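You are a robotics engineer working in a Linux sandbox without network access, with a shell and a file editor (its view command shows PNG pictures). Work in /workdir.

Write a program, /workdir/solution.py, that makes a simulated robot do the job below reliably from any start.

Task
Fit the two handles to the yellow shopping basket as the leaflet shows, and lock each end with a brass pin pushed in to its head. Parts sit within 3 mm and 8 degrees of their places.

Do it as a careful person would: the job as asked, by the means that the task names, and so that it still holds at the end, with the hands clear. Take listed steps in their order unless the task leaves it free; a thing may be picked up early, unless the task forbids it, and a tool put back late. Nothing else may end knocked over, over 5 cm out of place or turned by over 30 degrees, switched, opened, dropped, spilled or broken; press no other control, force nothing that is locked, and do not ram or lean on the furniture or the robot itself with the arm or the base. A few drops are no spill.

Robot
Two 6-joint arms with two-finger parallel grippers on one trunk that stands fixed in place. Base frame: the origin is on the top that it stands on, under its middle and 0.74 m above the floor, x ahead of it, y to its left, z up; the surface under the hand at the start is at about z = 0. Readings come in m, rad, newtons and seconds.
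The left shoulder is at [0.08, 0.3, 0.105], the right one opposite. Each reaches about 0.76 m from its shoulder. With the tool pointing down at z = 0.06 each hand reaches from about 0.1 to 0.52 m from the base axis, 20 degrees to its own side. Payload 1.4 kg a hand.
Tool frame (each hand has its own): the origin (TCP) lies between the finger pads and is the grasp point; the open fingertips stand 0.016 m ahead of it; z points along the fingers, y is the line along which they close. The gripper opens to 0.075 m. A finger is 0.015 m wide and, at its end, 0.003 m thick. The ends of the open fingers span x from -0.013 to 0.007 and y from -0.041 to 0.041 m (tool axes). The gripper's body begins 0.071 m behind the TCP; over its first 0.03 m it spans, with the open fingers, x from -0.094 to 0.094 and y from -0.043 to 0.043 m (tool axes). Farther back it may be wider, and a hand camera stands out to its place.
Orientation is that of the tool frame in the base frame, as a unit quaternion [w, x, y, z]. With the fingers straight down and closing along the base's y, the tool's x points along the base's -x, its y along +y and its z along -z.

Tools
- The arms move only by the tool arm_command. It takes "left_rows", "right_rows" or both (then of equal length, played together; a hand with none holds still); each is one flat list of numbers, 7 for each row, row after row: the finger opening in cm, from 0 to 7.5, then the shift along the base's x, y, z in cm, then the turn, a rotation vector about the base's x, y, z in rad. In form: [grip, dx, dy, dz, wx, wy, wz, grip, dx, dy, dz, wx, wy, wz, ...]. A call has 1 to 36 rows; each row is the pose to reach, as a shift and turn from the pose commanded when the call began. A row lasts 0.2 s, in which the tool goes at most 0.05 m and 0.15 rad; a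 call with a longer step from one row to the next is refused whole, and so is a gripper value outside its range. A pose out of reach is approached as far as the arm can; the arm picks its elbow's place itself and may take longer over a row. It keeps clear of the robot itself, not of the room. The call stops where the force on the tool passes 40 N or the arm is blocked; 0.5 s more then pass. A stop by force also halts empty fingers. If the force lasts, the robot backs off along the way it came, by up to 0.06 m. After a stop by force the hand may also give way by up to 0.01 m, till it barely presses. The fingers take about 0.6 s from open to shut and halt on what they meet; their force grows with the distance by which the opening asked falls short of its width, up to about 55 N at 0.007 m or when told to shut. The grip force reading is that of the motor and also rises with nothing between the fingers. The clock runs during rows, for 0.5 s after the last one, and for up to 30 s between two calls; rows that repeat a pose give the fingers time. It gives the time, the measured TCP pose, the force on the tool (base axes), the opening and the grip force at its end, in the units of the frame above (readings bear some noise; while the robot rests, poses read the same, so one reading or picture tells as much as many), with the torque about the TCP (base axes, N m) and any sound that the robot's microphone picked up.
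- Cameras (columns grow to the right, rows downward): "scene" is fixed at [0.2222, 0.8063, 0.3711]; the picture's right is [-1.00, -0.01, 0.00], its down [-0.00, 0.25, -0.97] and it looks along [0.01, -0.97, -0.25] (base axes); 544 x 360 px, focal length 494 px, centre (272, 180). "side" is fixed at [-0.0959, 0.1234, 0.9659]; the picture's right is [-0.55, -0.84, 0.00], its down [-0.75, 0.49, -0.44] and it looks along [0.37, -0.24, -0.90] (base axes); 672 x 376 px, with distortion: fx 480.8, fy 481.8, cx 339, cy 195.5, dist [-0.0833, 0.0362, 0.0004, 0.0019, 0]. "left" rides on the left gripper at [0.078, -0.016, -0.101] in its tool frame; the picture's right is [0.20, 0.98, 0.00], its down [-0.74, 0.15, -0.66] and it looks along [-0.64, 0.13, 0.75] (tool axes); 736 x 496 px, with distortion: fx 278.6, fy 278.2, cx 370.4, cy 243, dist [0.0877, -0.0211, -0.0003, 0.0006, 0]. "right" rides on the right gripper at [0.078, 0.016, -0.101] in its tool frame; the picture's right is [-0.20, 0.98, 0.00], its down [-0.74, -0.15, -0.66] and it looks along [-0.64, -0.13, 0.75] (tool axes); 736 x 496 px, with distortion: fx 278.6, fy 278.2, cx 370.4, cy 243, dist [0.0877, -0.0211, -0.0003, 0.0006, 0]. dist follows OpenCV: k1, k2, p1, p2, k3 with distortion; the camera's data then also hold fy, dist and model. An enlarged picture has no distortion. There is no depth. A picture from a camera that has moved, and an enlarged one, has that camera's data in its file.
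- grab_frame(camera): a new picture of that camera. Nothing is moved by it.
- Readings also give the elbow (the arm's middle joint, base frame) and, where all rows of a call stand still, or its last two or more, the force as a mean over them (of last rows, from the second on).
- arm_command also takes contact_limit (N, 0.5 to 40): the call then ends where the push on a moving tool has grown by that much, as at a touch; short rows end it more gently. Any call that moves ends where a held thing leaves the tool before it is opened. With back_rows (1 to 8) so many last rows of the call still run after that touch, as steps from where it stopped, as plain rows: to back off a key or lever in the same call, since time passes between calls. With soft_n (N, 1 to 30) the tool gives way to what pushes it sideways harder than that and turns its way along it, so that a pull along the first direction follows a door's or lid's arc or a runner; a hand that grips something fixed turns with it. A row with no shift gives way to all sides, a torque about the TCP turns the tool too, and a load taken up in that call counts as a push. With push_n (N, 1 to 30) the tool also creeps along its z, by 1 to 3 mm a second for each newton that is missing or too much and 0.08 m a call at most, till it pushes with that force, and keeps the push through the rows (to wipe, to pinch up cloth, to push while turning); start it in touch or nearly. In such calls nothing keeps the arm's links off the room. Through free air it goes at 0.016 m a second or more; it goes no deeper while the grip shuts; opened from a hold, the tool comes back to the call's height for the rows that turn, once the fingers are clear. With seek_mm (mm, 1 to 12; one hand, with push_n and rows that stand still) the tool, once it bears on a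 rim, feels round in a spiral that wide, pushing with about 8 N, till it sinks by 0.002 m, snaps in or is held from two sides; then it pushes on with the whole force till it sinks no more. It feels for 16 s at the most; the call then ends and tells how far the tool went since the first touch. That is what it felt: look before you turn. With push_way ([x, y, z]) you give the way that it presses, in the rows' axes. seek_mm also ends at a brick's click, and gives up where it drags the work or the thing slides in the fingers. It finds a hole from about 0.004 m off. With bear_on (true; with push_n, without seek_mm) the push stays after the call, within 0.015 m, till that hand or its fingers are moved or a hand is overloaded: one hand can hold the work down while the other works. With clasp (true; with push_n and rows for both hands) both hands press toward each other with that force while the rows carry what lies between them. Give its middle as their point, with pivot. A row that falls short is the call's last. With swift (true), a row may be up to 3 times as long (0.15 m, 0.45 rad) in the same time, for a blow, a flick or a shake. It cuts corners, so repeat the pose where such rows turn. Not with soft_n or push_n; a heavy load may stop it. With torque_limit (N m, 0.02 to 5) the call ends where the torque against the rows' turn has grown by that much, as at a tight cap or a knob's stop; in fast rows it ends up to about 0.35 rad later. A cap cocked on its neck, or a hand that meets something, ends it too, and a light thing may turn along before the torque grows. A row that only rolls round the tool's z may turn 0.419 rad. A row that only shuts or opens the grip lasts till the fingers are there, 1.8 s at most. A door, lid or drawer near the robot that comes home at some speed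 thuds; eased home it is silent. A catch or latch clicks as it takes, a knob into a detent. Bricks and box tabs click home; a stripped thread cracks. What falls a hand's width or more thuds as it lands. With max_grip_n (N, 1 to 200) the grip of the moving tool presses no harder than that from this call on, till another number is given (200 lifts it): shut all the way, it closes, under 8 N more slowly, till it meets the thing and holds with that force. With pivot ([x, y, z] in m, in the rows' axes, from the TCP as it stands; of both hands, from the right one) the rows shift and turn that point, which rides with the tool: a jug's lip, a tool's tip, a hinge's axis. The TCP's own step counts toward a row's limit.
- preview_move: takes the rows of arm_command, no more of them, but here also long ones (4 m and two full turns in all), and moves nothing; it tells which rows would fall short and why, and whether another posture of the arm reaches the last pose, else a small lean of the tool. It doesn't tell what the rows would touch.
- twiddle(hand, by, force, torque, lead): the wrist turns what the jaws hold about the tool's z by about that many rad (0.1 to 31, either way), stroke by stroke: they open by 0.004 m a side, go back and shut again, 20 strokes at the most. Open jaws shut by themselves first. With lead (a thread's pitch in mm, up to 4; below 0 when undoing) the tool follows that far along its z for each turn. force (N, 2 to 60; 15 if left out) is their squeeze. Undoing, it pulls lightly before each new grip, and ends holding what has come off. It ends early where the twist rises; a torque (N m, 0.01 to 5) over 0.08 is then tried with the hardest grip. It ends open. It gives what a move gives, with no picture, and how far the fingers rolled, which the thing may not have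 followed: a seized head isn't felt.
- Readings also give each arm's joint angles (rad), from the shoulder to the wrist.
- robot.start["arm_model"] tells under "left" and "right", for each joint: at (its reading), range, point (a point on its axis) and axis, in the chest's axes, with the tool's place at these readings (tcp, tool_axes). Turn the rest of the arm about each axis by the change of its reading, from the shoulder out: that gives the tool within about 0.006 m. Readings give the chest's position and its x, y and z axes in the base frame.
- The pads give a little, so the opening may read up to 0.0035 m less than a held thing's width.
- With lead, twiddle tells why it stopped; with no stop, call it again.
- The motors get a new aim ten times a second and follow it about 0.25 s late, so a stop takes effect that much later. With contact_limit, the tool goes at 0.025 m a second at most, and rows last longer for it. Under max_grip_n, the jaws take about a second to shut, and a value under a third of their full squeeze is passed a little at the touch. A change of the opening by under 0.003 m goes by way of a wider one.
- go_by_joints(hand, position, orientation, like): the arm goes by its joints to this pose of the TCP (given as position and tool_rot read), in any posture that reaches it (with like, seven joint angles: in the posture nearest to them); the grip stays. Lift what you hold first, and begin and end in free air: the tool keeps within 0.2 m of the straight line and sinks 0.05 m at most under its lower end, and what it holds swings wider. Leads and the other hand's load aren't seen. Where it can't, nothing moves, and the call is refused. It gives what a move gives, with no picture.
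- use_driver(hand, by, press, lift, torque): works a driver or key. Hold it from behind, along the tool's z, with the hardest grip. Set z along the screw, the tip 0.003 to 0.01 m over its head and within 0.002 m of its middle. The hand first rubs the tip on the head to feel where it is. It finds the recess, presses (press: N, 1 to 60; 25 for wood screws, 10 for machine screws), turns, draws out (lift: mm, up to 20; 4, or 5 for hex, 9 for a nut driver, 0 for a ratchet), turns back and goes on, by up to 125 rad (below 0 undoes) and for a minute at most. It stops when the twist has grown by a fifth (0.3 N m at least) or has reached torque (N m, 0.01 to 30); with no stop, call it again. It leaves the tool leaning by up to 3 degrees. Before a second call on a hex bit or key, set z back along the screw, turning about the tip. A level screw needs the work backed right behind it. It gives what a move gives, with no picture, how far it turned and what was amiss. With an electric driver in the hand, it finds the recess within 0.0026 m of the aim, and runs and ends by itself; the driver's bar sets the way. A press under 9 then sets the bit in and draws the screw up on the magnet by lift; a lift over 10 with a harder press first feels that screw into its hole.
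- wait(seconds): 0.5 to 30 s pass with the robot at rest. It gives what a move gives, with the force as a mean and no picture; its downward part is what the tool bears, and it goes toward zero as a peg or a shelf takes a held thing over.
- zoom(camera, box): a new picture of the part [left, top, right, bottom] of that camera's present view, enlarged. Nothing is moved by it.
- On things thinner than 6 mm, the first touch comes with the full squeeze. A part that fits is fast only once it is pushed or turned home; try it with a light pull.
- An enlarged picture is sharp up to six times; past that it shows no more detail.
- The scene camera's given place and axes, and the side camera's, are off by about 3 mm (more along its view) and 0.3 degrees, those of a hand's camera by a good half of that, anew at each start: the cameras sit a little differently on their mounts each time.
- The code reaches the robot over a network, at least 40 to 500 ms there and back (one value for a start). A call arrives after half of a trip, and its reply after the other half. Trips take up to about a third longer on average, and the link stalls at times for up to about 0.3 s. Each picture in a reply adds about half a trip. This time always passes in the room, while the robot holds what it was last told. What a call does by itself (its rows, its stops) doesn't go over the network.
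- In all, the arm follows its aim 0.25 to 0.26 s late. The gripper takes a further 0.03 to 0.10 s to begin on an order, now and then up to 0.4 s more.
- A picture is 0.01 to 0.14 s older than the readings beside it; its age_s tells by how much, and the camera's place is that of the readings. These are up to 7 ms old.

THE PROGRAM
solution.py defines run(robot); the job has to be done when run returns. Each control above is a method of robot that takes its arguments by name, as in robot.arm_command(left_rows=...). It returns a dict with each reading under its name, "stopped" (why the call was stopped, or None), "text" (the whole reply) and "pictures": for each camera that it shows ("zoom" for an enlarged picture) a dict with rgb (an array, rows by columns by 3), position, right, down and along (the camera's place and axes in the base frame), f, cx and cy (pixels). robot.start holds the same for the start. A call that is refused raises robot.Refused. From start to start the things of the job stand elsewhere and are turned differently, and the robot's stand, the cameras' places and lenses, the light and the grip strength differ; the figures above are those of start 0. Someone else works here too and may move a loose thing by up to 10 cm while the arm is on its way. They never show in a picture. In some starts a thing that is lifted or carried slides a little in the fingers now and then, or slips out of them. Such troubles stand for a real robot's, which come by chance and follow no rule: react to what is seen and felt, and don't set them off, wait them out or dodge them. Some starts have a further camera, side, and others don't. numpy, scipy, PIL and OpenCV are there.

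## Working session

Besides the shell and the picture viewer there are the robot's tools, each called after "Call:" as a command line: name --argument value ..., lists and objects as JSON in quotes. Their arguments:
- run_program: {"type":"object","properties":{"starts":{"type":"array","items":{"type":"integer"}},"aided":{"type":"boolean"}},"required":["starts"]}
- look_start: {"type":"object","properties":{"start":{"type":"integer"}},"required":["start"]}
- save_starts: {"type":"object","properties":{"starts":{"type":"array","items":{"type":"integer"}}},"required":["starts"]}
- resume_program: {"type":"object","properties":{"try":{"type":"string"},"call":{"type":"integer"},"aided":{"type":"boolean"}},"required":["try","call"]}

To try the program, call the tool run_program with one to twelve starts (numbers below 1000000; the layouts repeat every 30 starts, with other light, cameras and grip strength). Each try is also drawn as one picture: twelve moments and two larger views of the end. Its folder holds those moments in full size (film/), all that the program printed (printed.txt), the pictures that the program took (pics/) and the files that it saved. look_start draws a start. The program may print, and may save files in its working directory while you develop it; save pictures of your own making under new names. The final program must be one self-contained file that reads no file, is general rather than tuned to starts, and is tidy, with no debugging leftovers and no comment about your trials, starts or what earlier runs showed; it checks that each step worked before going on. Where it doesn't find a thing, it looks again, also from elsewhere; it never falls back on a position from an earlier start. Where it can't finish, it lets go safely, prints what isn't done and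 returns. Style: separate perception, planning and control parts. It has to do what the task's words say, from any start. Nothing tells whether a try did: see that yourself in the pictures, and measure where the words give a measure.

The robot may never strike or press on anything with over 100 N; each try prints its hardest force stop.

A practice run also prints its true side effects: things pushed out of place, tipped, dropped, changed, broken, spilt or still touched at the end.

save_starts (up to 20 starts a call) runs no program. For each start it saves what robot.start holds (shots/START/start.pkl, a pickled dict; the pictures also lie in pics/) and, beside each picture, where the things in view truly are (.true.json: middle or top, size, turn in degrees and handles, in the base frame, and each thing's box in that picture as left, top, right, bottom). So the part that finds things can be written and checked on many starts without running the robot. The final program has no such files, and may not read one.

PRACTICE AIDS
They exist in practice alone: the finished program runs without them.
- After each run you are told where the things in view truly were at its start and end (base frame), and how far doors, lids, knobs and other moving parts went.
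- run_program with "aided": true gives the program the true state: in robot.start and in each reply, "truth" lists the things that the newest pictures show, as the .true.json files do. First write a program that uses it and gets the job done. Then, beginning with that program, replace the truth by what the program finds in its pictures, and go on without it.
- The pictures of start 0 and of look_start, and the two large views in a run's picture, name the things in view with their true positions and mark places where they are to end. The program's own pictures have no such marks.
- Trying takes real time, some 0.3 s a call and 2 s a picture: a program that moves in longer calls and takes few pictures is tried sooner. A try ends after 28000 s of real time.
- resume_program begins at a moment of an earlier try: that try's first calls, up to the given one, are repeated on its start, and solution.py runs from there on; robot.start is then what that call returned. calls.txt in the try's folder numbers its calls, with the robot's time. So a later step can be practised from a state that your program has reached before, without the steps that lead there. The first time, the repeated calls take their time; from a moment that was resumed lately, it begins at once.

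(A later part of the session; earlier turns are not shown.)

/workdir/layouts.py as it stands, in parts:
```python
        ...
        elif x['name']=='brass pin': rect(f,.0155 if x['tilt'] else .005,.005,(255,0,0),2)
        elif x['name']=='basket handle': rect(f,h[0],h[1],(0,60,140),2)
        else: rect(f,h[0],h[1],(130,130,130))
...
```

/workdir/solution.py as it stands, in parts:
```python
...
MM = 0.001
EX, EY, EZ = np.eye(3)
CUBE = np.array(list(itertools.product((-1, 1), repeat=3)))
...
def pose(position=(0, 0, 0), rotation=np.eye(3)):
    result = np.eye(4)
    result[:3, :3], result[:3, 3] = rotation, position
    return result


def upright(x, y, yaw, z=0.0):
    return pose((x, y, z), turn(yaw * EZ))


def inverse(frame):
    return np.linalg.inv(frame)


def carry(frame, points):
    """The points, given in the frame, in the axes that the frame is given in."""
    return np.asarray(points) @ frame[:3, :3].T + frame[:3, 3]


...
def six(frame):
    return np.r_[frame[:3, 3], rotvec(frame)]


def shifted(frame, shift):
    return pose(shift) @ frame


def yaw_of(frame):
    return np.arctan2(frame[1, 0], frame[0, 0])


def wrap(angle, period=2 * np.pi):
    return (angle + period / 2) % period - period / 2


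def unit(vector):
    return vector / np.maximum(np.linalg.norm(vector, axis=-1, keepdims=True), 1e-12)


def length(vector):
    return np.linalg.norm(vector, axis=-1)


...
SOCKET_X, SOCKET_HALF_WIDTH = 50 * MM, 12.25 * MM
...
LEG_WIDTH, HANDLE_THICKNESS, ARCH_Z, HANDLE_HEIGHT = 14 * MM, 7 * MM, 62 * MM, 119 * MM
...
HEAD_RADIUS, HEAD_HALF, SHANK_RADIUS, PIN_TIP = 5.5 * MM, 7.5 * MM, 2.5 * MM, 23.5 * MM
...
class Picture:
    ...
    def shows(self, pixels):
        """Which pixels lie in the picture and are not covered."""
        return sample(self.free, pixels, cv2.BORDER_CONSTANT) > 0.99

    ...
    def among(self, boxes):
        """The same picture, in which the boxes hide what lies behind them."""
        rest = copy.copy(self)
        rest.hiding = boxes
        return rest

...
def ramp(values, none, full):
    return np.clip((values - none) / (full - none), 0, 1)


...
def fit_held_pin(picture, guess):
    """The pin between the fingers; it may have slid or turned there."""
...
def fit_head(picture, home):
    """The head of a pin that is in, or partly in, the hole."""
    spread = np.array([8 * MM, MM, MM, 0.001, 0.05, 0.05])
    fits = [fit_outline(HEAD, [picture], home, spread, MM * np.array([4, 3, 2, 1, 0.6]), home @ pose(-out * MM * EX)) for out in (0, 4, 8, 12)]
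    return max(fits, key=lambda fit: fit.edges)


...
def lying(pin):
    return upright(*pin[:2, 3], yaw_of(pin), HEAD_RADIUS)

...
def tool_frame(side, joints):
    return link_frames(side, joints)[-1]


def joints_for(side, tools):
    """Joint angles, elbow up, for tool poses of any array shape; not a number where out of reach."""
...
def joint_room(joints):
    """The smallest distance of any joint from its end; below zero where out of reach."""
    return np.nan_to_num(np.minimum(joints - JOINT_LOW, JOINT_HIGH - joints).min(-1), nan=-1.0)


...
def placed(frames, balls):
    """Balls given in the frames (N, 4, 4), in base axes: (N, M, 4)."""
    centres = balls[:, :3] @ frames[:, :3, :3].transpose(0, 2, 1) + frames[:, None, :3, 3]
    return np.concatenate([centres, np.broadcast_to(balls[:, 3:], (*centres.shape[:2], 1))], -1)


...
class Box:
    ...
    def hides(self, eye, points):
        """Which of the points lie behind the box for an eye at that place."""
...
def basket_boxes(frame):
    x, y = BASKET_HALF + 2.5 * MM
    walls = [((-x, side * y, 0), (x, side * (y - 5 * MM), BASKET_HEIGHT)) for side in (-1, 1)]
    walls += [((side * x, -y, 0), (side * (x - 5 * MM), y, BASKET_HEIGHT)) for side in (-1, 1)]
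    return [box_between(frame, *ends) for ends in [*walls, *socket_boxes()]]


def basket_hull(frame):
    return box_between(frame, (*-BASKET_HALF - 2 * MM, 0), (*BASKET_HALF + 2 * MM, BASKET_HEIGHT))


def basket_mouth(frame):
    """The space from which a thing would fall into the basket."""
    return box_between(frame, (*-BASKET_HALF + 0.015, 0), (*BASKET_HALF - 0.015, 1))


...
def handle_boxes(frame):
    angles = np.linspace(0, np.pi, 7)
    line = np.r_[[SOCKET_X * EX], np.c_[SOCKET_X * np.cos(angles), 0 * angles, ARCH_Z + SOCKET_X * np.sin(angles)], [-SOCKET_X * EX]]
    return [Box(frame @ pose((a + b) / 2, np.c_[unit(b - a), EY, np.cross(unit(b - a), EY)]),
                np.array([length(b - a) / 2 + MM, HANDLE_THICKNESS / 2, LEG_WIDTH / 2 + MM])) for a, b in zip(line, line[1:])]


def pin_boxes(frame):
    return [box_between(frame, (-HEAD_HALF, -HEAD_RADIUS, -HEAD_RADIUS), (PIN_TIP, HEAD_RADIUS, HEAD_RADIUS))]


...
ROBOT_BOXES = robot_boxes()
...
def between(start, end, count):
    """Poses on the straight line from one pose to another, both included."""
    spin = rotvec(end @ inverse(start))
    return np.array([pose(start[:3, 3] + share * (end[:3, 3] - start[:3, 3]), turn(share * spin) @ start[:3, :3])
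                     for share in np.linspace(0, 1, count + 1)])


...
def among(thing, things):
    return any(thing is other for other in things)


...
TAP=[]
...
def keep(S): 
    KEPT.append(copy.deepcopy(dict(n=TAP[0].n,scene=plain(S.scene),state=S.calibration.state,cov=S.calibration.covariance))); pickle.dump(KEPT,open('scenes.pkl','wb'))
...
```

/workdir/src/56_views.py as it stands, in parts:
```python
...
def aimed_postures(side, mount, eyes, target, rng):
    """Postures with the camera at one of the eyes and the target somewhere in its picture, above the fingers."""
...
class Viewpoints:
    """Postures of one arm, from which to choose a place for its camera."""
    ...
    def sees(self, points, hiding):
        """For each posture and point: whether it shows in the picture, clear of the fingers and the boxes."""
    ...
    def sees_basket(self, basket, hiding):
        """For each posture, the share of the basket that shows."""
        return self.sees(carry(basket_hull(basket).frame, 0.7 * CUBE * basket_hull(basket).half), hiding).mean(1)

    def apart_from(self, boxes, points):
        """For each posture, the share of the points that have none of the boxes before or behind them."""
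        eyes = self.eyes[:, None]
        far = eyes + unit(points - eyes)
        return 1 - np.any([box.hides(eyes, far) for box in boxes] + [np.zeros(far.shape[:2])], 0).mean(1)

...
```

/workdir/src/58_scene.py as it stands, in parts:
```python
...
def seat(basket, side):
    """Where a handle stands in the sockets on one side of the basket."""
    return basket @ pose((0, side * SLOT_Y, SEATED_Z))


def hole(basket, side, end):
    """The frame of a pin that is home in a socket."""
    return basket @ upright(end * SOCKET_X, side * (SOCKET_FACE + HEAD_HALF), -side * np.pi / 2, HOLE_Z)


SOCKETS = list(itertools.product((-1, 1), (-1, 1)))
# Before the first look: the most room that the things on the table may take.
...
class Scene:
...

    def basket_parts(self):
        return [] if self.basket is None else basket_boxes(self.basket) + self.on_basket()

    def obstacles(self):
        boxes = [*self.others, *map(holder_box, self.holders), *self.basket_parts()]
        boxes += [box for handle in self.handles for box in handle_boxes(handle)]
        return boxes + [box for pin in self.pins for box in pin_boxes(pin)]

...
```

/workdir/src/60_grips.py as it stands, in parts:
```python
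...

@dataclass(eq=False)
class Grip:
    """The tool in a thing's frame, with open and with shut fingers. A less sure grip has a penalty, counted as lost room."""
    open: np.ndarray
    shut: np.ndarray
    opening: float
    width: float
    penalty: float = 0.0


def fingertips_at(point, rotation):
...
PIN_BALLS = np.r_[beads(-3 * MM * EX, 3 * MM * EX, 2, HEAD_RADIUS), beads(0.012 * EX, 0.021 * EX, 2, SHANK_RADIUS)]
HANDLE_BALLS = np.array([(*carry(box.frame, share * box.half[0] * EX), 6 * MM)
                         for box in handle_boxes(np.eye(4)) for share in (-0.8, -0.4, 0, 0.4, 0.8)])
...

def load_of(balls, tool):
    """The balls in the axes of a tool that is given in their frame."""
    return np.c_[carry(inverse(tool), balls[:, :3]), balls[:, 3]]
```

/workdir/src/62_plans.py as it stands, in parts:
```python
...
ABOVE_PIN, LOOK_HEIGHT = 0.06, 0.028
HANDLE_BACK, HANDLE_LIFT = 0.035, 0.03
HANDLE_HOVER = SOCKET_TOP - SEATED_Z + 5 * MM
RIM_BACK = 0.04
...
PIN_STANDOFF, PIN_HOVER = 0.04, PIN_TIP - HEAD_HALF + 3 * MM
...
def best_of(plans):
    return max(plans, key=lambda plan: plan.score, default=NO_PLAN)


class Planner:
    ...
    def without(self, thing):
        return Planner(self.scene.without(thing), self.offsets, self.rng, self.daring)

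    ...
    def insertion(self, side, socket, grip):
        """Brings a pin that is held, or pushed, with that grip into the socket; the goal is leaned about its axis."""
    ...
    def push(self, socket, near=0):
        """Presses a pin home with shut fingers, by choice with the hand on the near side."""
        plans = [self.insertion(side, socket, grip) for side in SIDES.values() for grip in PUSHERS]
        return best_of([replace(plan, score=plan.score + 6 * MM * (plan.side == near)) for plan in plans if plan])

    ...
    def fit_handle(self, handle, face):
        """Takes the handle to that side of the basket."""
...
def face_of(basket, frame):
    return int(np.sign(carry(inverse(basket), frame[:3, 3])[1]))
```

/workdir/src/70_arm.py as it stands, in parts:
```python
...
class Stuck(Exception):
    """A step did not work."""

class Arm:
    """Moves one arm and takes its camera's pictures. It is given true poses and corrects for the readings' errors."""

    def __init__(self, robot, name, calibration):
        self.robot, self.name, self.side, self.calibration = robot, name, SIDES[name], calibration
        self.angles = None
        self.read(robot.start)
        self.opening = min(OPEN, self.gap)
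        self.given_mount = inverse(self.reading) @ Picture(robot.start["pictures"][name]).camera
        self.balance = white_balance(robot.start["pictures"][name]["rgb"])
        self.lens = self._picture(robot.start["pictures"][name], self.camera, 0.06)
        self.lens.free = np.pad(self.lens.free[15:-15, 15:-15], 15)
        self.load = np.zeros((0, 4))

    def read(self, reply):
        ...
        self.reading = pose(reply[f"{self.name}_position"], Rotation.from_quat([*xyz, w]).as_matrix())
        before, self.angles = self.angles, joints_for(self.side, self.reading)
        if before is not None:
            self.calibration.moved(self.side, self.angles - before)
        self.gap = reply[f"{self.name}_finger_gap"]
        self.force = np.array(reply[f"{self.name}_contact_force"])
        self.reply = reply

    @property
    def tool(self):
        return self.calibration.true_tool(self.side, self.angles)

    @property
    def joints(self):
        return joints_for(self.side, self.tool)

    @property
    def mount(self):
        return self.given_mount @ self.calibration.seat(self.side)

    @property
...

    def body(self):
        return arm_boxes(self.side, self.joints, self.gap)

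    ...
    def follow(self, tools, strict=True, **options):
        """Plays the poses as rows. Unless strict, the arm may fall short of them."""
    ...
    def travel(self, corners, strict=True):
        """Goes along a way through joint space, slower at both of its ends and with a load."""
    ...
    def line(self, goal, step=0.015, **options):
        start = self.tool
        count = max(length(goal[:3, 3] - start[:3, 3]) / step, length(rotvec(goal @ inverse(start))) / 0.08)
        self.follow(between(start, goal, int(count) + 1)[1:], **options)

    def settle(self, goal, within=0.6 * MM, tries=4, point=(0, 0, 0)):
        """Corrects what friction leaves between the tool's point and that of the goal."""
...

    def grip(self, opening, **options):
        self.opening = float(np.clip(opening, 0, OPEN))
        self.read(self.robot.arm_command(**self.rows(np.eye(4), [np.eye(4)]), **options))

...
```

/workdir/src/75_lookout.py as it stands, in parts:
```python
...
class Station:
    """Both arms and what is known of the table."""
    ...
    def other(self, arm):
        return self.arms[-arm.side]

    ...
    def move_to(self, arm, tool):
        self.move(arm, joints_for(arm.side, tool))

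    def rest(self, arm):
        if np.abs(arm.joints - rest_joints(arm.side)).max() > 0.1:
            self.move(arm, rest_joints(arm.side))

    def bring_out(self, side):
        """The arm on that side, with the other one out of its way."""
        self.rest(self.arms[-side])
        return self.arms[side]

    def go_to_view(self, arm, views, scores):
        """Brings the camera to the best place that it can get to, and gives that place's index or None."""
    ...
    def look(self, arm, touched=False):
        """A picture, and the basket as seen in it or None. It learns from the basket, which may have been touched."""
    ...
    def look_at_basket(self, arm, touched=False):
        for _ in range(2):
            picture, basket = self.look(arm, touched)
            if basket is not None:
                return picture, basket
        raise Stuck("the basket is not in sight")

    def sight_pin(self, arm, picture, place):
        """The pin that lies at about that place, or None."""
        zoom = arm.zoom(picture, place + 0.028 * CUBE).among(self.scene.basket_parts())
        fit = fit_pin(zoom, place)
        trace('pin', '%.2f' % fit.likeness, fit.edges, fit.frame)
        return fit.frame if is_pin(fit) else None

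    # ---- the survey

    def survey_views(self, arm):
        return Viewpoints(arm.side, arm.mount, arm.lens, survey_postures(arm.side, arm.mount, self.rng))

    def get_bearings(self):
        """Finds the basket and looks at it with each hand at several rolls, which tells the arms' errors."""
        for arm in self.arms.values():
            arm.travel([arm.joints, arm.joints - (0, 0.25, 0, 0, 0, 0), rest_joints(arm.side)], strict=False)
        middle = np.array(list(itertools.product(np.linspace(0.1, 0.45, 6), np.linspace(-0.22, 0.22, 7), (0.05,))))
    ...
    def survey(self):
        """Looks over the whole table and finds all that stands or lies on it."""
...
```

View /workdir/tmp/a.png

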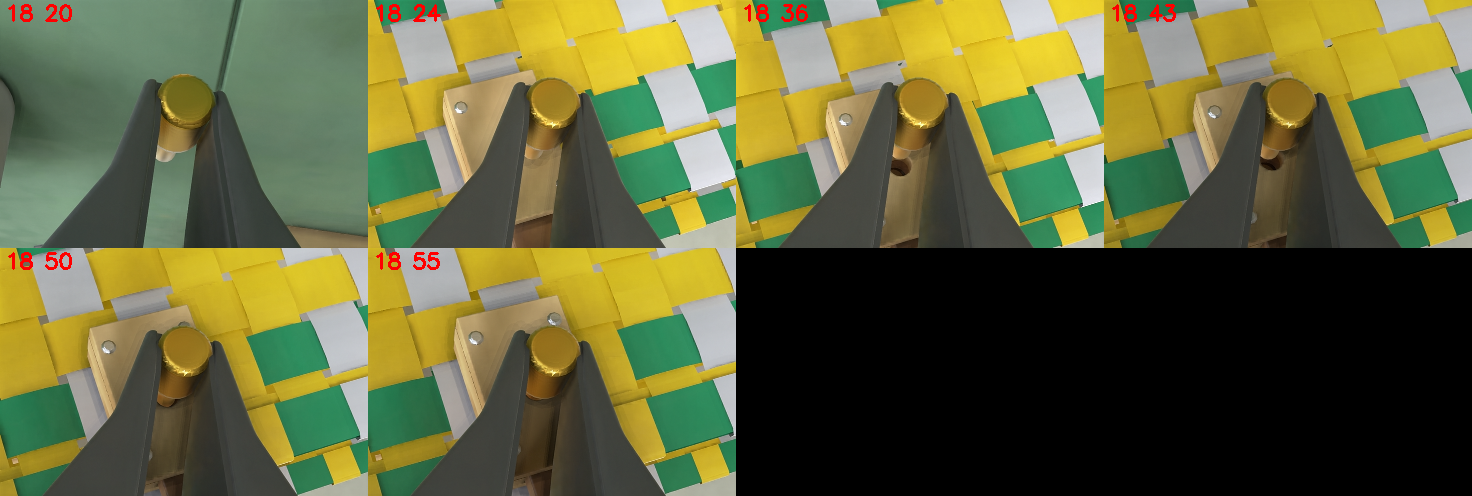

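```bash
cd /workdir && python3 - <<'EOF'
def sub(f,a,b,n=1):
    s=open(f).read(); assert s.count(a)>=1,(f,a); open(f,'w').write(s.replace(a,b) if n==0 else s.replace(a,b,n))
f='/workdir/src/70_arm.py'
sub(f,'''class Arm:
''','''@dataclass
class Held:
    """What a hand holds: its pose in the tool's axes, the balls that fill it, and where it was taken from."""
    frame: np.ndarray
    balls: np.ndarray
    origin: np.ndarray


class Arm:
''')
sub(f,'''        self.load = np.zeros((0, 4))
''','''        self.held = None
        # The shift that frees the hand while it is close to something.
        self.way_out = None
''')
sub(f,'''    def body(self):''','''    @property
    def load(self):
        return np.zeros((0, 4)) if self.held is None else np.c_[carry(self.held.frame, self.held.balls[:, :3]), self.held.balls[:, 3]]

    def body(self):''')
sub(f,'''    def grip(self, opening, **options):''','''    def creep(self, goal, direction, point, step=3 * MM):
        """Advances along the goal's line in short calls that correct each other. Tells whether nothing blocked it."""
        end = carry(goal, point)
        distance = (end - carry(self.tool, point)) @ direction
        for left in np.linspace(distance, 0, int(abs(distance) / step) + 2)[1:]:
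            miss = end - left * direction - carry(self.tool, point)
            if length(miss) > step + 3 * MM:
                return False
            self.line(shifted(self.tool, miss))
        return True

    def withdraw(self):
        way_out, self.way_out = self.way_out, None
        if way_out is not None:
            self.line(shifted(self.tool, way_out), step=0.008, strict=False)

    def grip(self, opening, **options):''')
f='/workdir/src/60_grips.py'
s=open(f).read(); s=s[:s.index('\n\ndef load_of')]; open(f,'w').write(s)
f='/workdir/src/56_views.py'
s=open(f).read()
s+='''

def around(rng, frame, low, high, count=6000):
    return carry(frame, rng.uniform(low, high, (count, 3)))


def handle_eyes(handle, rng):
    """Places that face a handle's flat side from somewhat above."""
    yaw, rise, distance = rng.uniform((-0.85, 0.1, 0.16), (0.85, 0.95, 0.34), (8000, 3)).T
    yaw += np.pi * rng.integers(2, size=len(yaw))
    offsets = distance[:, None] * np.c_[np.sin(yaw) * np.cos(rise), np.cos(yaw) * np.cos(rise), np.sin(rise)]
    return carry(handle, offsets + ARCH_Z * EZ)


def bare_behind(eyes, points, scene, boxes):
    """For each eye (N, 1, 3), the share of its points behind which only the table top shows."""
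    sight = unit(points - eyes)
    ground = eyes + sight * eyes[..., 2:] / np.maximum(-sight[..., 2:], 0.05)
    on_table = (ground[..., 0] > 0) & (ground[..., 0] < 0.6) & (ground[..., 1] < 0.5)
    hidden = [box.hides(eyes, ground) for box in [*scene.obstacles(), basket_hull(scene.basket), *ROBOT_BOXES, *boxes]]
    return (on_table & ~np.any(hidden, 0)).mean(1)
'''
open(f,'w').write(s)

f='/workdir/src/75_lookout.py'
sub(f,'''    # ---- the survey
''','''    def watch(self, arms, eyes, points, worth):
        """Brings a hand's camera to one of the eyes, with the points and the basket in sight. Gives that arm.

        Worth rates viewpoints apart from that.
        """
        for arm in arms:
            views = Viewpoints(arm.side, arm.mount, arm.lens, aimed_postures(arm.side, arm.mount, eyes, points.mean(0), self.rng))
            if len(views.joints):
                idle = self.other(arm).body()
                shown = views.sees(points, [basket_hull(self.scene.basket), *self.scene.on_basket_except(points), *idle]).mean(1)
                scores = ramp(shown, 0.5, 1) * ramp(views.sees_basket(self.scene.basket, idle), 0.2, 0.9) * worth(views)
                if self.go_to_view(arm, views, scores) is not None:
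                    return arm
        raise Stuck("no place to look from")

    def watch_handle(self, arms, handle):
        angles = np.linspace(0, np.pi, 7)
        points = carry(handle, np.r_[np.c_[np.cos(angles), 0 * angles, np.sin(angles)] * SOCKET_X + ARCH_Z * EZ,
                                     [(SOCKET_X, 0, 0.045), (-SOCKET_X, 0, 0.045)]])
        alike = self.scene.on_basket_except(points) + [box for other in self.scene.handles for box in handle_boxes(other)]

        def worth(views):
            sight = views.eyes - points.mean(0)
            facing = np.abs(unit(sight) @ handle[:3, 1]) / length(sight)
            return facing * views.apart_from(alike, points) ** 3 * (0.5 + views.apart_from(list(map(holder_box, self.scene.holders)), points))

        return self.watch(arms, handle_eyes(handle, self.rng), points, worth)

    def sight_handle(self, arm, picture, guess):
        """The handle that stands at about that pose, or None."""
        picture = picture.among(basket_boxes(self.scene.basket) + list(map(holder_box, self.scene.holders)))
        zoom = arm.zoom(picture, carry(guess, CUBE * (0.065, 0.005, 0.065) + 0.06 * EZ))
        fit = fit_handle([picture, zoom], guess)
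        trace('handle', '%.2f' % fit.likeness, fit.edges, inverse(guess) @ fit.frame)
        return fit.frame if fit.likeness > 0.45 and fit.edges >= 40 else None

    def check_handle(self, arms, face):
        """How far the handle on that side is above its seat, at its higher end; None if there is none."""
        arm = self.watch_handle(arms, seat(self.scene.basket, face))
        picture, basket = self.look_at_basket(arm)
        for height in (0, HANDLE_HOVER / 2):
            handle = self.sight_handle(arm, picture, shifted(seat(basket, face), height * EZ))
            if handle is not None:
                return carry(inverse(seat(basket, face)) @ handle, LEG_ENDS)[:, 2].max()
        return None

    def check_pin(self, arms, socket):
        """How far the pin in that socket stands out of its home; None if there is none."""
        home = hole(self.scene.basket, *socket)
        points = carry(home, CUBE * (8 * MM, 4 * MM, 0) + (-2 * MM, 0, HEAD_RADIUS))
        below = replace(self.scene, basket=self.scene.basket, fitted=[], pinned=[])

        def worth(views):
            return (0.3 + bare_behind(views.eyes[:, None], points, below, [])) / length(views.eyes - home[:3, 3])

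        arm = self.watch(arms, around(self.rng, home, (-0.045, -0.09, 0.1), (0.03, 0.09, 0.2)), points, worth)
        picture, basket = self.look_at_basket(arm)
        home = hole(basket, *socket)
        zoom = arm.zoom(picture, carry(home, 0.02 * CUBE)).among([box for face in self.scene.fitted for box in handle_boxes(seat(basket, face))])
        fit = fit_head(zoom, home)
        trace('head', '%.2f' % fit.likeness, fit.edges, inverse(home) @ fit.frame, 'eye', carry(inverse(home), picture.eye), truths('brass pin'))
        return -(inverse(home) @ fit.frame)[0, 3] if fit.likeness > 0.45 and fit.edges >= 16 else None

    def sight_held_pin(self, arm, near):
        """Looks at the pin in the fingers against the bare table, near that posture. Gives its pose in the camera's axes."""
        blend = self.rng.choice([0, 0, 0.5, 1], (1500, 1))
        joints = near + blend * (arm.joints - near) + self.rng.random((1500, 1)) * self.rng.normal(size=(1500, 6)) * (0.3, 0.3, 0.3, 0.4, 0.4, 0.8)
        views = Viewpoints(arm.side, arm.mount, arm.lens, joints[joint_room(joints) > 0.12])
        around_pin = carry(arm.held.frame, CUBE * (0.022, 0.012, 0.006) + 8 * MM * EX)
        points = placed(tool_frame(arm.side, views.joints), np.c_[around_pin, np.zeros(8)])[..., :3]
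        bare = bare_behind(views.eyes[:, None], points, self.scene, self.other(arm).body())
        beside = basket_mouth(self.scene.basket).distance(points.mean(1)) > 0.025
        if self.go_to_view(arm, views, bare ** 8 * beside / (0.03 + views.travel(near))) is None:
            raise Stuck("no place to look at the pin")
        picture = arm.picture()
        zoom = arm.zoom(picture, carry(arm.tool, around_pin))
        fit = fit_held_pin(zoom, arm.tool @ arm.held.frame, arm.tool)
        trace('held', '%.2f' % fit.likeness, fit.edges, inverse(arm.tool @ arm.held.frame) @ fit.frame)
        if fit.likeness < 0.7:
            raise Stuck("the pin does not show between the fingers")
        arm.held.frame = inverse(arm.tool) @ fit.frame
        return inverse(zoom.camera) @ fit.frame

    # ---- the survey
''')
sub(f,"below = replace(self.scene, basket=self.scene.basket, fitted=[], pinned=[])","below = replace(self.scene, fitted=[], pinned=[])")
f='/workdir/src/58_scene.py'
sub(f,'''    def basket_parts(self):''','''    def on_basket_except(self, points):
        """What is on the basket, but for the one handle or pin that those points belong to."""
        groups = [handle_boxes(seat(self.basket, side)) for side in self.fitted]
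        groups += [pin_boxes(hole(self.basket, *socket)) for socket in self.pinned]
        return [box for group in groups for box in group if np.min([part.distance(points) for part in group], 0).mean() > 4 * MM]

    def basket_parts(self):''')
sub(f,"SOCKETS = list(","LEG_ENDS = np.array([-SOCKET_X * EX, SOCKET_X * EX])\nSOCKETS = list(")
EOF
cat > src/80_steps.py <<'EOF'


# =============================================================================
# Control: taking things and putting them down
# =============================================================================

def shut_on(arm, grip, widest=0.0):
    """Shuts the fingers and checks by their opening that they hold the thing."""
    arm.grip(0)
    trace('gap', arm.gap, 'of', grip.width)
    if not max(grip.width - 4 * MM, 1.2 * MM) < arm.gap < max(grip.width + 2 * MM, widest):
        arm.grip(grip.opening)
        raise Stuck("the fingers did not get a proper hold")


def lift_out(station, arm, plan, balls, height):
    """Takes over what the fingers have shut on, and lifts it."""
    arm.held = Held(inverse(plan.grip.shut), balls, arm.tool @ inverse(plan.grip.shut))
    station.scene = station.scene.without(plan.thing)
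    arm.way_out = height * EZ
    arm.withdraw()


def let_go(arm, opening, way_out):
    arm.held, arm.way_out = None, way_out
    arm.grip(opening)
    arm.withdraw()


def set_down(station, arm, place):
    """Lowers what the hand holds to that pose until it is borne, and lets it go."""
    tool = place @ inverse(arm.held.frame)
    station.move_to(arm, shifted(tool, 0.04 * EZ))
    arm.way_out = 0.04 * EZ
    arm.line(shifted(tool, 0.024 * EZ))
    arm.settle(shifted(tool, 0.024 * EZ))
    arm.creep(shifted(tool, -3 * MM * EZ), -EZ, np.zeros(3), step=6 * MM)
    upright_thing = arm.held.balls is HANDLE_BALLS
    let_go(arm, arm.gap + 0.012, -HANDLE_BACK * arm.tool[:3, 2] if upright_thing else 0.04 * EZ)


def take_pin(station, plan, widest=0.0):
    """Goes down on the pin by sight until the fingertips touch the table, and lifts it. Gives the arm."""
    arm, grip = station.bring_out(plan.side), plan.grip
    arm.opening = grip.opening
    station.move_to(arm, shifted(plan.thing @ grip.open, ABOVE_PIN * EZ))
    pin, sights = plan.thing, 0
    for height in (LOOK_HEIGHT, 6 * MM):
        seen = station.sight_pin(arm, station.picture(arm), pin[:3, 3])
        if seen is not None:
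            if length(seen[:2, 3] - plan.thing[:2, 3]) > 0.012 or abs(wrap(yaw_of(seen) - yaw_of(plan.thing))) > 0.2:
                plan.thing[:] = lying(seen)
                raise Replan("a pin lies elsewhere")
            pin, sights = upright(*seen[:2, 3], yaw_of(seen), seen[2, 3]), sights + 1
        elif height < LOOK_HEIGHT and not sights:
            raise Stuck("a pin is no longer where it was")
        arm.way_out = (ABOVE_PIN - height) * EZ
        arm.line(shifted(pin @ grip.open, height * EZ), step=0.008)
        arm.settle(shifted(pin @ grip.open, height * EZ), within=MM, tries=2)
    arm.creep(shifted(pin @ grip.open, -2.5 * MM * EZ), -EZ, np.zeros(3), step=4.5 * MM)
    trace('down', inverse(pin @ grip.open) @ arm.tool, arm.force)
    shut_on(arm, grip, widest)
    lift_out(station, arm, plan, PIN_BALLS, ABOVE_PIN)
    return arm


def shift_pin(station, plan):
    arm = take_pin(station, plan, widest=0.019)
    set_down(station, arm, plan.goal)
    station.scene.pins.append(plan.goal)
    seen = station.sight_pin(arm, station.picture(arm), plan.goal[:3, 3])
    if seen is not None:
        plan.goal[:] = lying(seen)


def slide_basket(station, plan):
    arm, grip = station.bring_out(plan.side), plan.grip
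    arm.opening = grip.opening
    station.move_to(arm, plan.thing @ grip.open @ pose(-RIM_BACK * EZ))
    basket = station.look_at_basket(arm)[1]
    if length(basket[:3, 3] - plan.thing[:3, 3]) > 0.01:
        raise Replan("the basket stands elsewhere")
    arm.way_out = -RIM_BACK * arm.tool[:3, 2]
    arm.line(basket @ grip.open, step=0.008)
    arm.settle(basket @ grip.open, within=MM)
    shut_on(arm, grip)
    held = inverse(plan.thing) @ arm.tool
    arm.follow(between(plan.thing, plan.goal, int(length(six(inverse(plan.thing) @ plan.goal) * (1, 1, 1, 0.15, 0.15, 0.15)) / 0.005) + 2)[1:] @ held)
    station.scene.basket = plan.goal
    let_go(arm, grip.opening, -RIM_BACK * arm.tool[:3, 2])
    station.look_at_basket(arm, touched=True)
    trace('slid', inverse(plan.goal) @ station.scene.basket)


# =============================================================================
# Control: handles
# =============================================================================

def take_handle(station, plan):
    arm, grip = station.bring_out(plan.side), plan.grip
    arm.opening = grip.opening
    station.move_to(arm, plan.thing @ grip.open @ pose(-HANDLE_BACK * EZ))
    handle = station.sight_handle(arm, station.look(arm)[0], plan.thing)
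    if handle is None:
        raise Stuck("a handle is no longer where it was")
    arm.way_out = -HANDLE_BACK * arm.tool[:3, 2]
    arm.line(handle @ grip.open, step=0.008)
    arm.settle(handle @ grip.open)
    shut_on(arm, grip)
    lift_out(station, arm, plan, HANDLE_BALLS, HANDLE_LIFT)
    return arm


def guide_handle(station, arm, place, touched=False):
    """Looks at the held handle with the other hand. Gives its seat, and how far each leg's end is from its own."""
    watcher = station.other(arm)
    picture, basket = station.look_at_basket(watcher, touched)
    handle = station.sight_handle(watcher, picture, arm.tool @ arm.held.frame)
    if handle is None:
        raise Stuck("the handle does not show in the fingers")
    arm.held.frame = inverse(arm.tool) @ handle
    misses = carry(inverse(basket @ place) @ handle, LEG_ENDS) - LEG_ENDS
    trace('guide', (misses * 1e3).round(1).ravel(), arm.force, truths('basket handle'))
    return basket @ place, misses


def lower_handle(station, arm, place):
    """Lines the legs up over their sockets and lowers them in stages. Tells whether they came all the way down."""
    for _ in range(5):
        goal, misses = guide_handle(station, arm, place)
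        if np.abs(misses[:, :2]).max() < MM and np.abs(misses[:, 2] - HANDLE_HOVER).max() < 3 * MM:
            break
        tool = shifted(goal, HANDLE_HOVER * EZ) @ inverse(arm.held.frame)
        arm.line(tool, step=0.005)
        arm.settle(tool, point=arm.held.frame[:3, 3])
    for height, within in ((HANDLE_HOVER - 0.013, 5 * MM), (8 * MM, 5 * MM), (-2.5 * MM, 4.5 * MM)):
        arm.way_out = (HANDLE_HOVER + 8 * MM - max(height, 0)) * EZ
        arm.creep(shifted(goal, height * EZ) @ inverse(arm.held.frame), -EZ, arm.held.frame[:3, 3], step=4.5 * MM)
        goal, misses = guide_handle(station, arm, place, touched=True)
        if misses[:, 2].max() > height + within:
            arm.way_out = (HANDLE_HOVER + 3 * MM - misses[:, 2].min()) * EZ
            arm.withdraw()
            return False
    return True


def seat_handle(station, plan):
    """Takes the handle to its sockets, while the other hand's camera guides it, and lets it go there."""
    place, face = inverse(station.scene.basket) @ plan.goal, face_of(station.scene.basket, plan.goal)
    arm = take_handle(station, plan)
    station.move_to(arm, shifted(station.scene.basket @ place, (HANDLE_HOVER + 8 * MM) * EZ) @ plan.grip.shut)
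    station.watch_handle([station.other(arm)], shifted(station.scene.basket @ place, HANDLE_HOVER / 2 * EZ))
    if not any(lower_handle(station, arm, place) for _ in range(4)):
        raise Stuck("a handle does not go into its sockets")
    station.scene.fitted.append(face)
    let_go(arm, plan.grip.opening, -HANDLE_BACK * arm.tool[:3, 2])


# =============================================================================
# Control: pins
# =============================================================================

def line_up(station, arm, place, thing, out):
    """Brings a frame that rides with the hand's camera onto the hole's axis, that far out of the place in the basket."""
    for attempt in range(4):
        goal = station.look_at_basket(arm)[1] @ place @ pose(-out * EX)
        miss = carry(inverse(goal) @ arm.camera @ thing, PIN_TIP * EX) - PIN_TIP * EX
        trace('line up', (miss * 1e3).round(1), inverse(goal) @ arm.camera @ thing, truths('brass pin'))
        if length(miss * (0.3, 1, 1)) < 0.8 * MM and attempt:
            break
        tool = goal @ inverse(arm.mount @ thing)
        arm.line(tool if attempt else shifted(tool, -3 * MM * goal[:3, 0]), step=0.006)
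        arm.settle(tool, point=carry(arm.mount @ thing, PIN_TIP * EX))
    return goal @ pose(out * EX)


def advance(station, arm, place, thing, home, out):
    """Advances a frame that rides with the camera to so far out of its home. Gives that home anew, and how far out it is."""
    arm.way_out = -(PIN_STANDOFF - out) * home[:3, 0]
    arm.creep(home @ pose(-out * EX) @ inverse(arm.mount @ thing), home[:3, 0], carry(arm.mount @ thing, PIN_TIP * EX))
    home = station.look_at_basket(arm, touched=True)[1] @ place
    trace('advance', out, inverse(home) @ arm.camera @ thing, arm.force, truths('brass pin'))
    return home, -(inverse(home) @ arm.camera @ thing)[0, 3]


def enter_hole(station, arm, socket, near, rise):
    """One try at bringing the held pin deep into its hole, aimed that much above it."""
    pin = station.sight_held_pin(arm, near)
    held = inverse(arm.held.frame)
    plan = station.planner().insertion(arm.side, socket, Grip(held, held, 0, 2 * HEAD_RADIUS))
    if not plan:
        raise Stuck("the pin sits badly in the fingers")
    place = shifted(inverse(station.scene.basket) @ plan.goal, rise * EZ)
    station.move_to(arm, plan.goal @ pose(-PIN_STANDOFF * EX) @ held)
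    home, out = line_up(station, arm, place, pin, PIN_HOVER), PIN_HOVER
    for _ in range(6):
        before = out
        home, out = advance(station, arm, place, pin, home, max(out - 9 * MM, -1.5 * MM))
        if out < MM or before - out < 1.5 * MM:
            break
    if out > 4.5 * MM:
        arm.withdraw()
    return out <= 4.5 * MM


def insert_pin(station, plan):
    """Takes the pin to its socket and lets it go there."""
    socket = socket_of(station.scene.basket, plan.goal)
    near = joints_for(plan.side, plan.goal @ pose(-PIN_STANDOFF * EX) @ plan.grip.shut)
    arm = take_pin(station, plan)
    if not any(enter_hole(station, arm, socket, near, rise * MM) for rise in (0.5, 2.2, -1.3, 0.5)):
        raise Stuck("a pin does not go into its hole")
    station.scene.pinned.append(socket)
    let_go(arm, 0.02, arm.way_out)


def press_pin(station, plan):
    """Presses a pin home with shut fingertips, until the basket gives way."""
    arm = station.bring_out(plan.side)
    place, head = inverse(station.scene.basket) @ plan.goal, inverse(plan.grip.shut @ arm.mount)
    arm.opening = 0.0
    station.move_to(arm, plan.goal @ pose(-PIN_STANDOFF * EX) @ plan.grip.shut)
    home = line_up(station, arm, place, head, 0.012)
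    advance(station, arm, place, head, home, -5 * MM)
    arm.withdraw()


def free_hand(station, arm):
    """After a failed step: gets the hand clear, and puts back what it still holds."""
    if arm.held is not None and arm.gap < 1.2 * MM:
        arm.held = None
    if arm.held is None and arm.opening < 0.02:
        arm.grip(0.02)
    arm.withdraw()
    if arm.held is not None:
        set_down(station, arm, arm.held.origin)
EOF
cat > src/90_job.py <<'EOF'


# =============================================================================
# The job
# =============================================================================

SEATED_WITHIN, HOME_WITHIN = 2.5 * MM, 1.2 * MM
MOST_STEPS, MOST_TROUBLES = 60, 8


class Job:
    """Does one step after another: first both handles, then the pins of the first handle, then those of the second."""

    def __init__(self, robot):
        self.robot, self.station = robot, Station(robot)
        # What has been seen in its place since the last step was done on it.
        self.seated, self.home = set(), set()
        self.reviewed = False
        self.last = 1.0

    def arms(self):
        """The arm that worked last, then the other one."""
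        for side in (self.last, -self.last):
            yield self.station.bring_out(side)

    def carry_out(self, step, plan):
        trace('STEP', step.__name__, plan.side, 'room', plan.room, plan.grip.shut, 'penalty', plan.grip.penalty)
        self.last = plan.side
        step(self.station, plan)

    def make_room(self, socket=None):
        plan = self.station.planner().make_room(socket)
        if not plan:
            raise Stuck("no way to go on was found")
        self.carry_out(slide_basket, plan)

    def confirm_handle(self, face):
        height = self.station.check_handle(self.arms(), face)
        trace('seated', height, truths('basket handle'))
        if height is None or height > SEATED_WITHIN:
            self.station.scene.fitted.remove(face)
            raise Stuck("a handle is not in its sockets")
        self.seated.add(face)

    def confirm_pin(self, socket):
        out = self.station.check_pin(self.arms(), socket)
        if out is None:
            self.station.scene.pinned.remove(socket)
            raise Stuck("a pin is not in its hole")
        if out < HOME_WITHIN:
            self.home.add(socket)
        elif plan := self.station.planner().push(socket, self.last):
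            self.carry_out(press_pin, plan)
        else:
            self.make_room(socket)

    def next_handle(self):
        if not self.station.scene.handles:
            raise Stuck("a handle was not found")
        if plan := self.station.planner().next_handle():
            self.carry_out(seat_handle, plan)
            self.last = -plan.side
        else:
            self.make_room()

    def next_pin(self, sockets):
        if not self.station.scene.pins:
            raise Stuck("a pin was not found")
        planner = self.station.planner()
        if plan := best_of(map(planner.lock, sockets)):
            self.carry_out(insert_pin, plan)
        elif plan := next(filter(None, map(planner.stage, sockets)), None):
            self.carry_out(shift_pin, plan)
        else:
            self.make_room(sockets[0])

    def step(self):
        """Does the next step. Tells whether there was one."""
        scene = self.station.scene
        empty = [(face, end) for face in scene.fitted for end in (-1, 1) if (face, end) not in scene.pinned]
        if unsure := [face for face in scene.fitted if face not in self.seated]:
            self.confirm_handle(unsure[0])
        elif len(scene.fitted) < 2:
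            self.next_handle()
        elif unsure := [socket for socket in scene.pinned if socket not in self.home]:
            self.confirm_pin(unsure[0])
        elif empty:
            self.next_pin([socket for socket in empty if socket[0] == empty[0][0]])
        elif not self.reviewed:
            self.reviewed, self.home = True, {scene.pinned[-1]}
        else:
            return False
        return True

    def clear_hands(self):
        arms = sorted(self.station.arms.values(), key=lambda arm: arm.held is not None)
        for action in (lambda arm: arm.held is None and free_hand(self.station, arm),
                       lambda arm: arm.held is None and self.station.rest(arm),
                       lambda arm: free_hand(self.station, arm), self.station.rest):
            for arm in arms:
                try:
                    action(arm)
                except (Stuck, self.robot.Refused) as trouble:
                    print(f"While clearing the {arm.name} hand: {trouble}.")

    def work(self):
        troubles, surveyed = 0, False
        for _ in range(MOST_STEPS):
            try:
                if self.station.scene.basket is None:
                    self.station.get_bearings()
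                if not surveyed:
                    self.station.survey()
                    keep(self.station)
                    surveyed = True
                if not self.step():
                    break
            except Replan as change:
                trace('REPLAN', change)
                for arm in self.station.arms.values():
                    arm.withdraw()
            except (Stuck, self.robot.Refused) as trouble:
                print(f"Trouble: {trouble}.", TAP[0].n)
                trace('TROUBLE', trouble)
                troubles, surveyed = troubles + 1, False
                if troubles > MOST_TROUBLES:
                    break
                self.clear_hands()
                self.station.daring = 3 * MM * troubles
        self.clear_hands()

    def report(self):
        handles, pins = 2 - len(self.seated), 4 - len(self.home)
        print(f"Not done: {handles} of 2 handles and {pins} of 4 pins." if handles or pins else "Both handles are fitted and locked.")
EOF
python3 - <<'EOF'
def sub(f,a,b,n=1):
    s=open(f).read(); assert s.count(a)>=1,(f,a); open(f,'w').write(s.replace(a,b) if n==0 else s.replace(a,b,n))
sub('/workdir/src/70_arm.py','''@dataclass
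class Held''','''class Replan(Exception):
    """A thing was seen at another place than planned; the scene has been put right."""


@dataclass
class Held''')
open('/workdir/src/62_plans.py','a').write('''

def socket_of(basket, frame):
    return face_of(basket, frame), int(np.sign(carry(inverse(basket), frame[:3, 3])[0]))
''')
open('/workdir/dev.py','a').write('''
def trace(*a): pass
def truths(*a): pass
''')
EOF
cat > exp.py <<'EOF'
LIMIT=1500
MOST_TROUBLES=0
def go(robot):
    J=Job(robot); S=J.station; robot.extra=lambda:{a.name:(a.tool,a.mount) for a in S.arms.values()}|{'basket':S.scene.basket,'held':{a.name:a.held.frame for a in S.arms.values() if a.held}}
    J.work(); J.report()
EOF
./build.sh; python3 -m pyflakes solution.py 2>/dev/null | head
```

```text
(no output)
```

Call:
run_program --starts '[2]' --aided true

```text
start 2: the program ran to its end; ended at 373 s after 198 calls; force stops 0; side effects: none; picture: runs/021_start2/film.png
truly, at the start (base frame, m): shopping basket middle [0.329, 0.065, 0.055], turned -104.0 degrees; basket handle middle [0.257, 0.22, 0.065], turned -85.0 degrees; brass pin middle [0.417, 0.309, 0.006], turned -153.0 degrees; brass pin middle [0.368, 0.259, 0.006], turned 44.0 degrees; basket handle middle [0.257, -0.085, 0.065], turned -90.0 degrees; brass pin middle [0.087, -0.093, 0.006], turned 95.0 degrees; brass pin middle [0.362, -0.157, 0.006], turned -74.0 degrees; wing nut middle [0.325, 0.395, 0.01], turned -20.0 degrees; strap guide middle [0.265, 0.37, 0.017], turned -90.0 degrees; handle holder middle [0.255, 0.245, 0.012], turned -85.0 degrees; brass spacer middle [0.265, 0.425, 0.011], turned -90.0 degrees; wing nut middle [0.325, 0.47, 0.01], turned -70.0 degrees; roller middle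 [0.2, 0.385, 0.011], turned -90.0 degrees; brass spacer middle [0.265, 0.475, 0.011], turned -90.0 degrees; leaflet middle [0.574, 0.107, 0.133], turned -91.0 degrees; handle holder middle [0.257, -0.11, 0.012], turned -90.0 degrees
truly, at the end (base frame, m): shopping basket middle [0.328, 0.064, 0.055], turned -104.0 degrees; basket handle middle [0.348, 0.142, 0.133], turned -104.0 degrees; brass pin middle [0.413, 0.306, 0.005], turned -154.0 degrees; brass pin middle [0.368, 0.259, 0.006], turned 44.0 degrees; basket handle middle [0.309, -0.014, 0.133], turned -104.0 degrees; brass pin middle [0.087, -0.093, 0.006], turned 95.0 degrees; strap guide middle [0.265, 0.37, 0.017], turned -90.0 degrees; handle holder middle [0.255, 0.245, 0.012], turned -85.0 degrees; wing nut middle [0.325, 0.395, 0.01], turned -20.0 degrees; brass spacer middle [0.265, 0.425, 0.011], turned -90.0 degrees; roller middle [0.2, 0.385, 0.011], turned -90.0 degrees; brass spacer middle [0.265, 0.475, 0.011], turned -90.0 degrees; roller middle [0.2, 0.455, 0.011], turned -90.0 degrees; wing nut middle [0.325, 0.47, 0.01], turned -70.0 degrees; handle holder middle [0.257, -0.11, 0.012], turned -90.0 degrees; leaflet middle [0.574, 0.107, 0.133], turned -91.0 degrees
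Trouble: the basket is not in sight. 185
Not done: 0 of 2 handles and 4 of 4 pins.
real 508 s cpu 58 calls 198 sim 372.4
```

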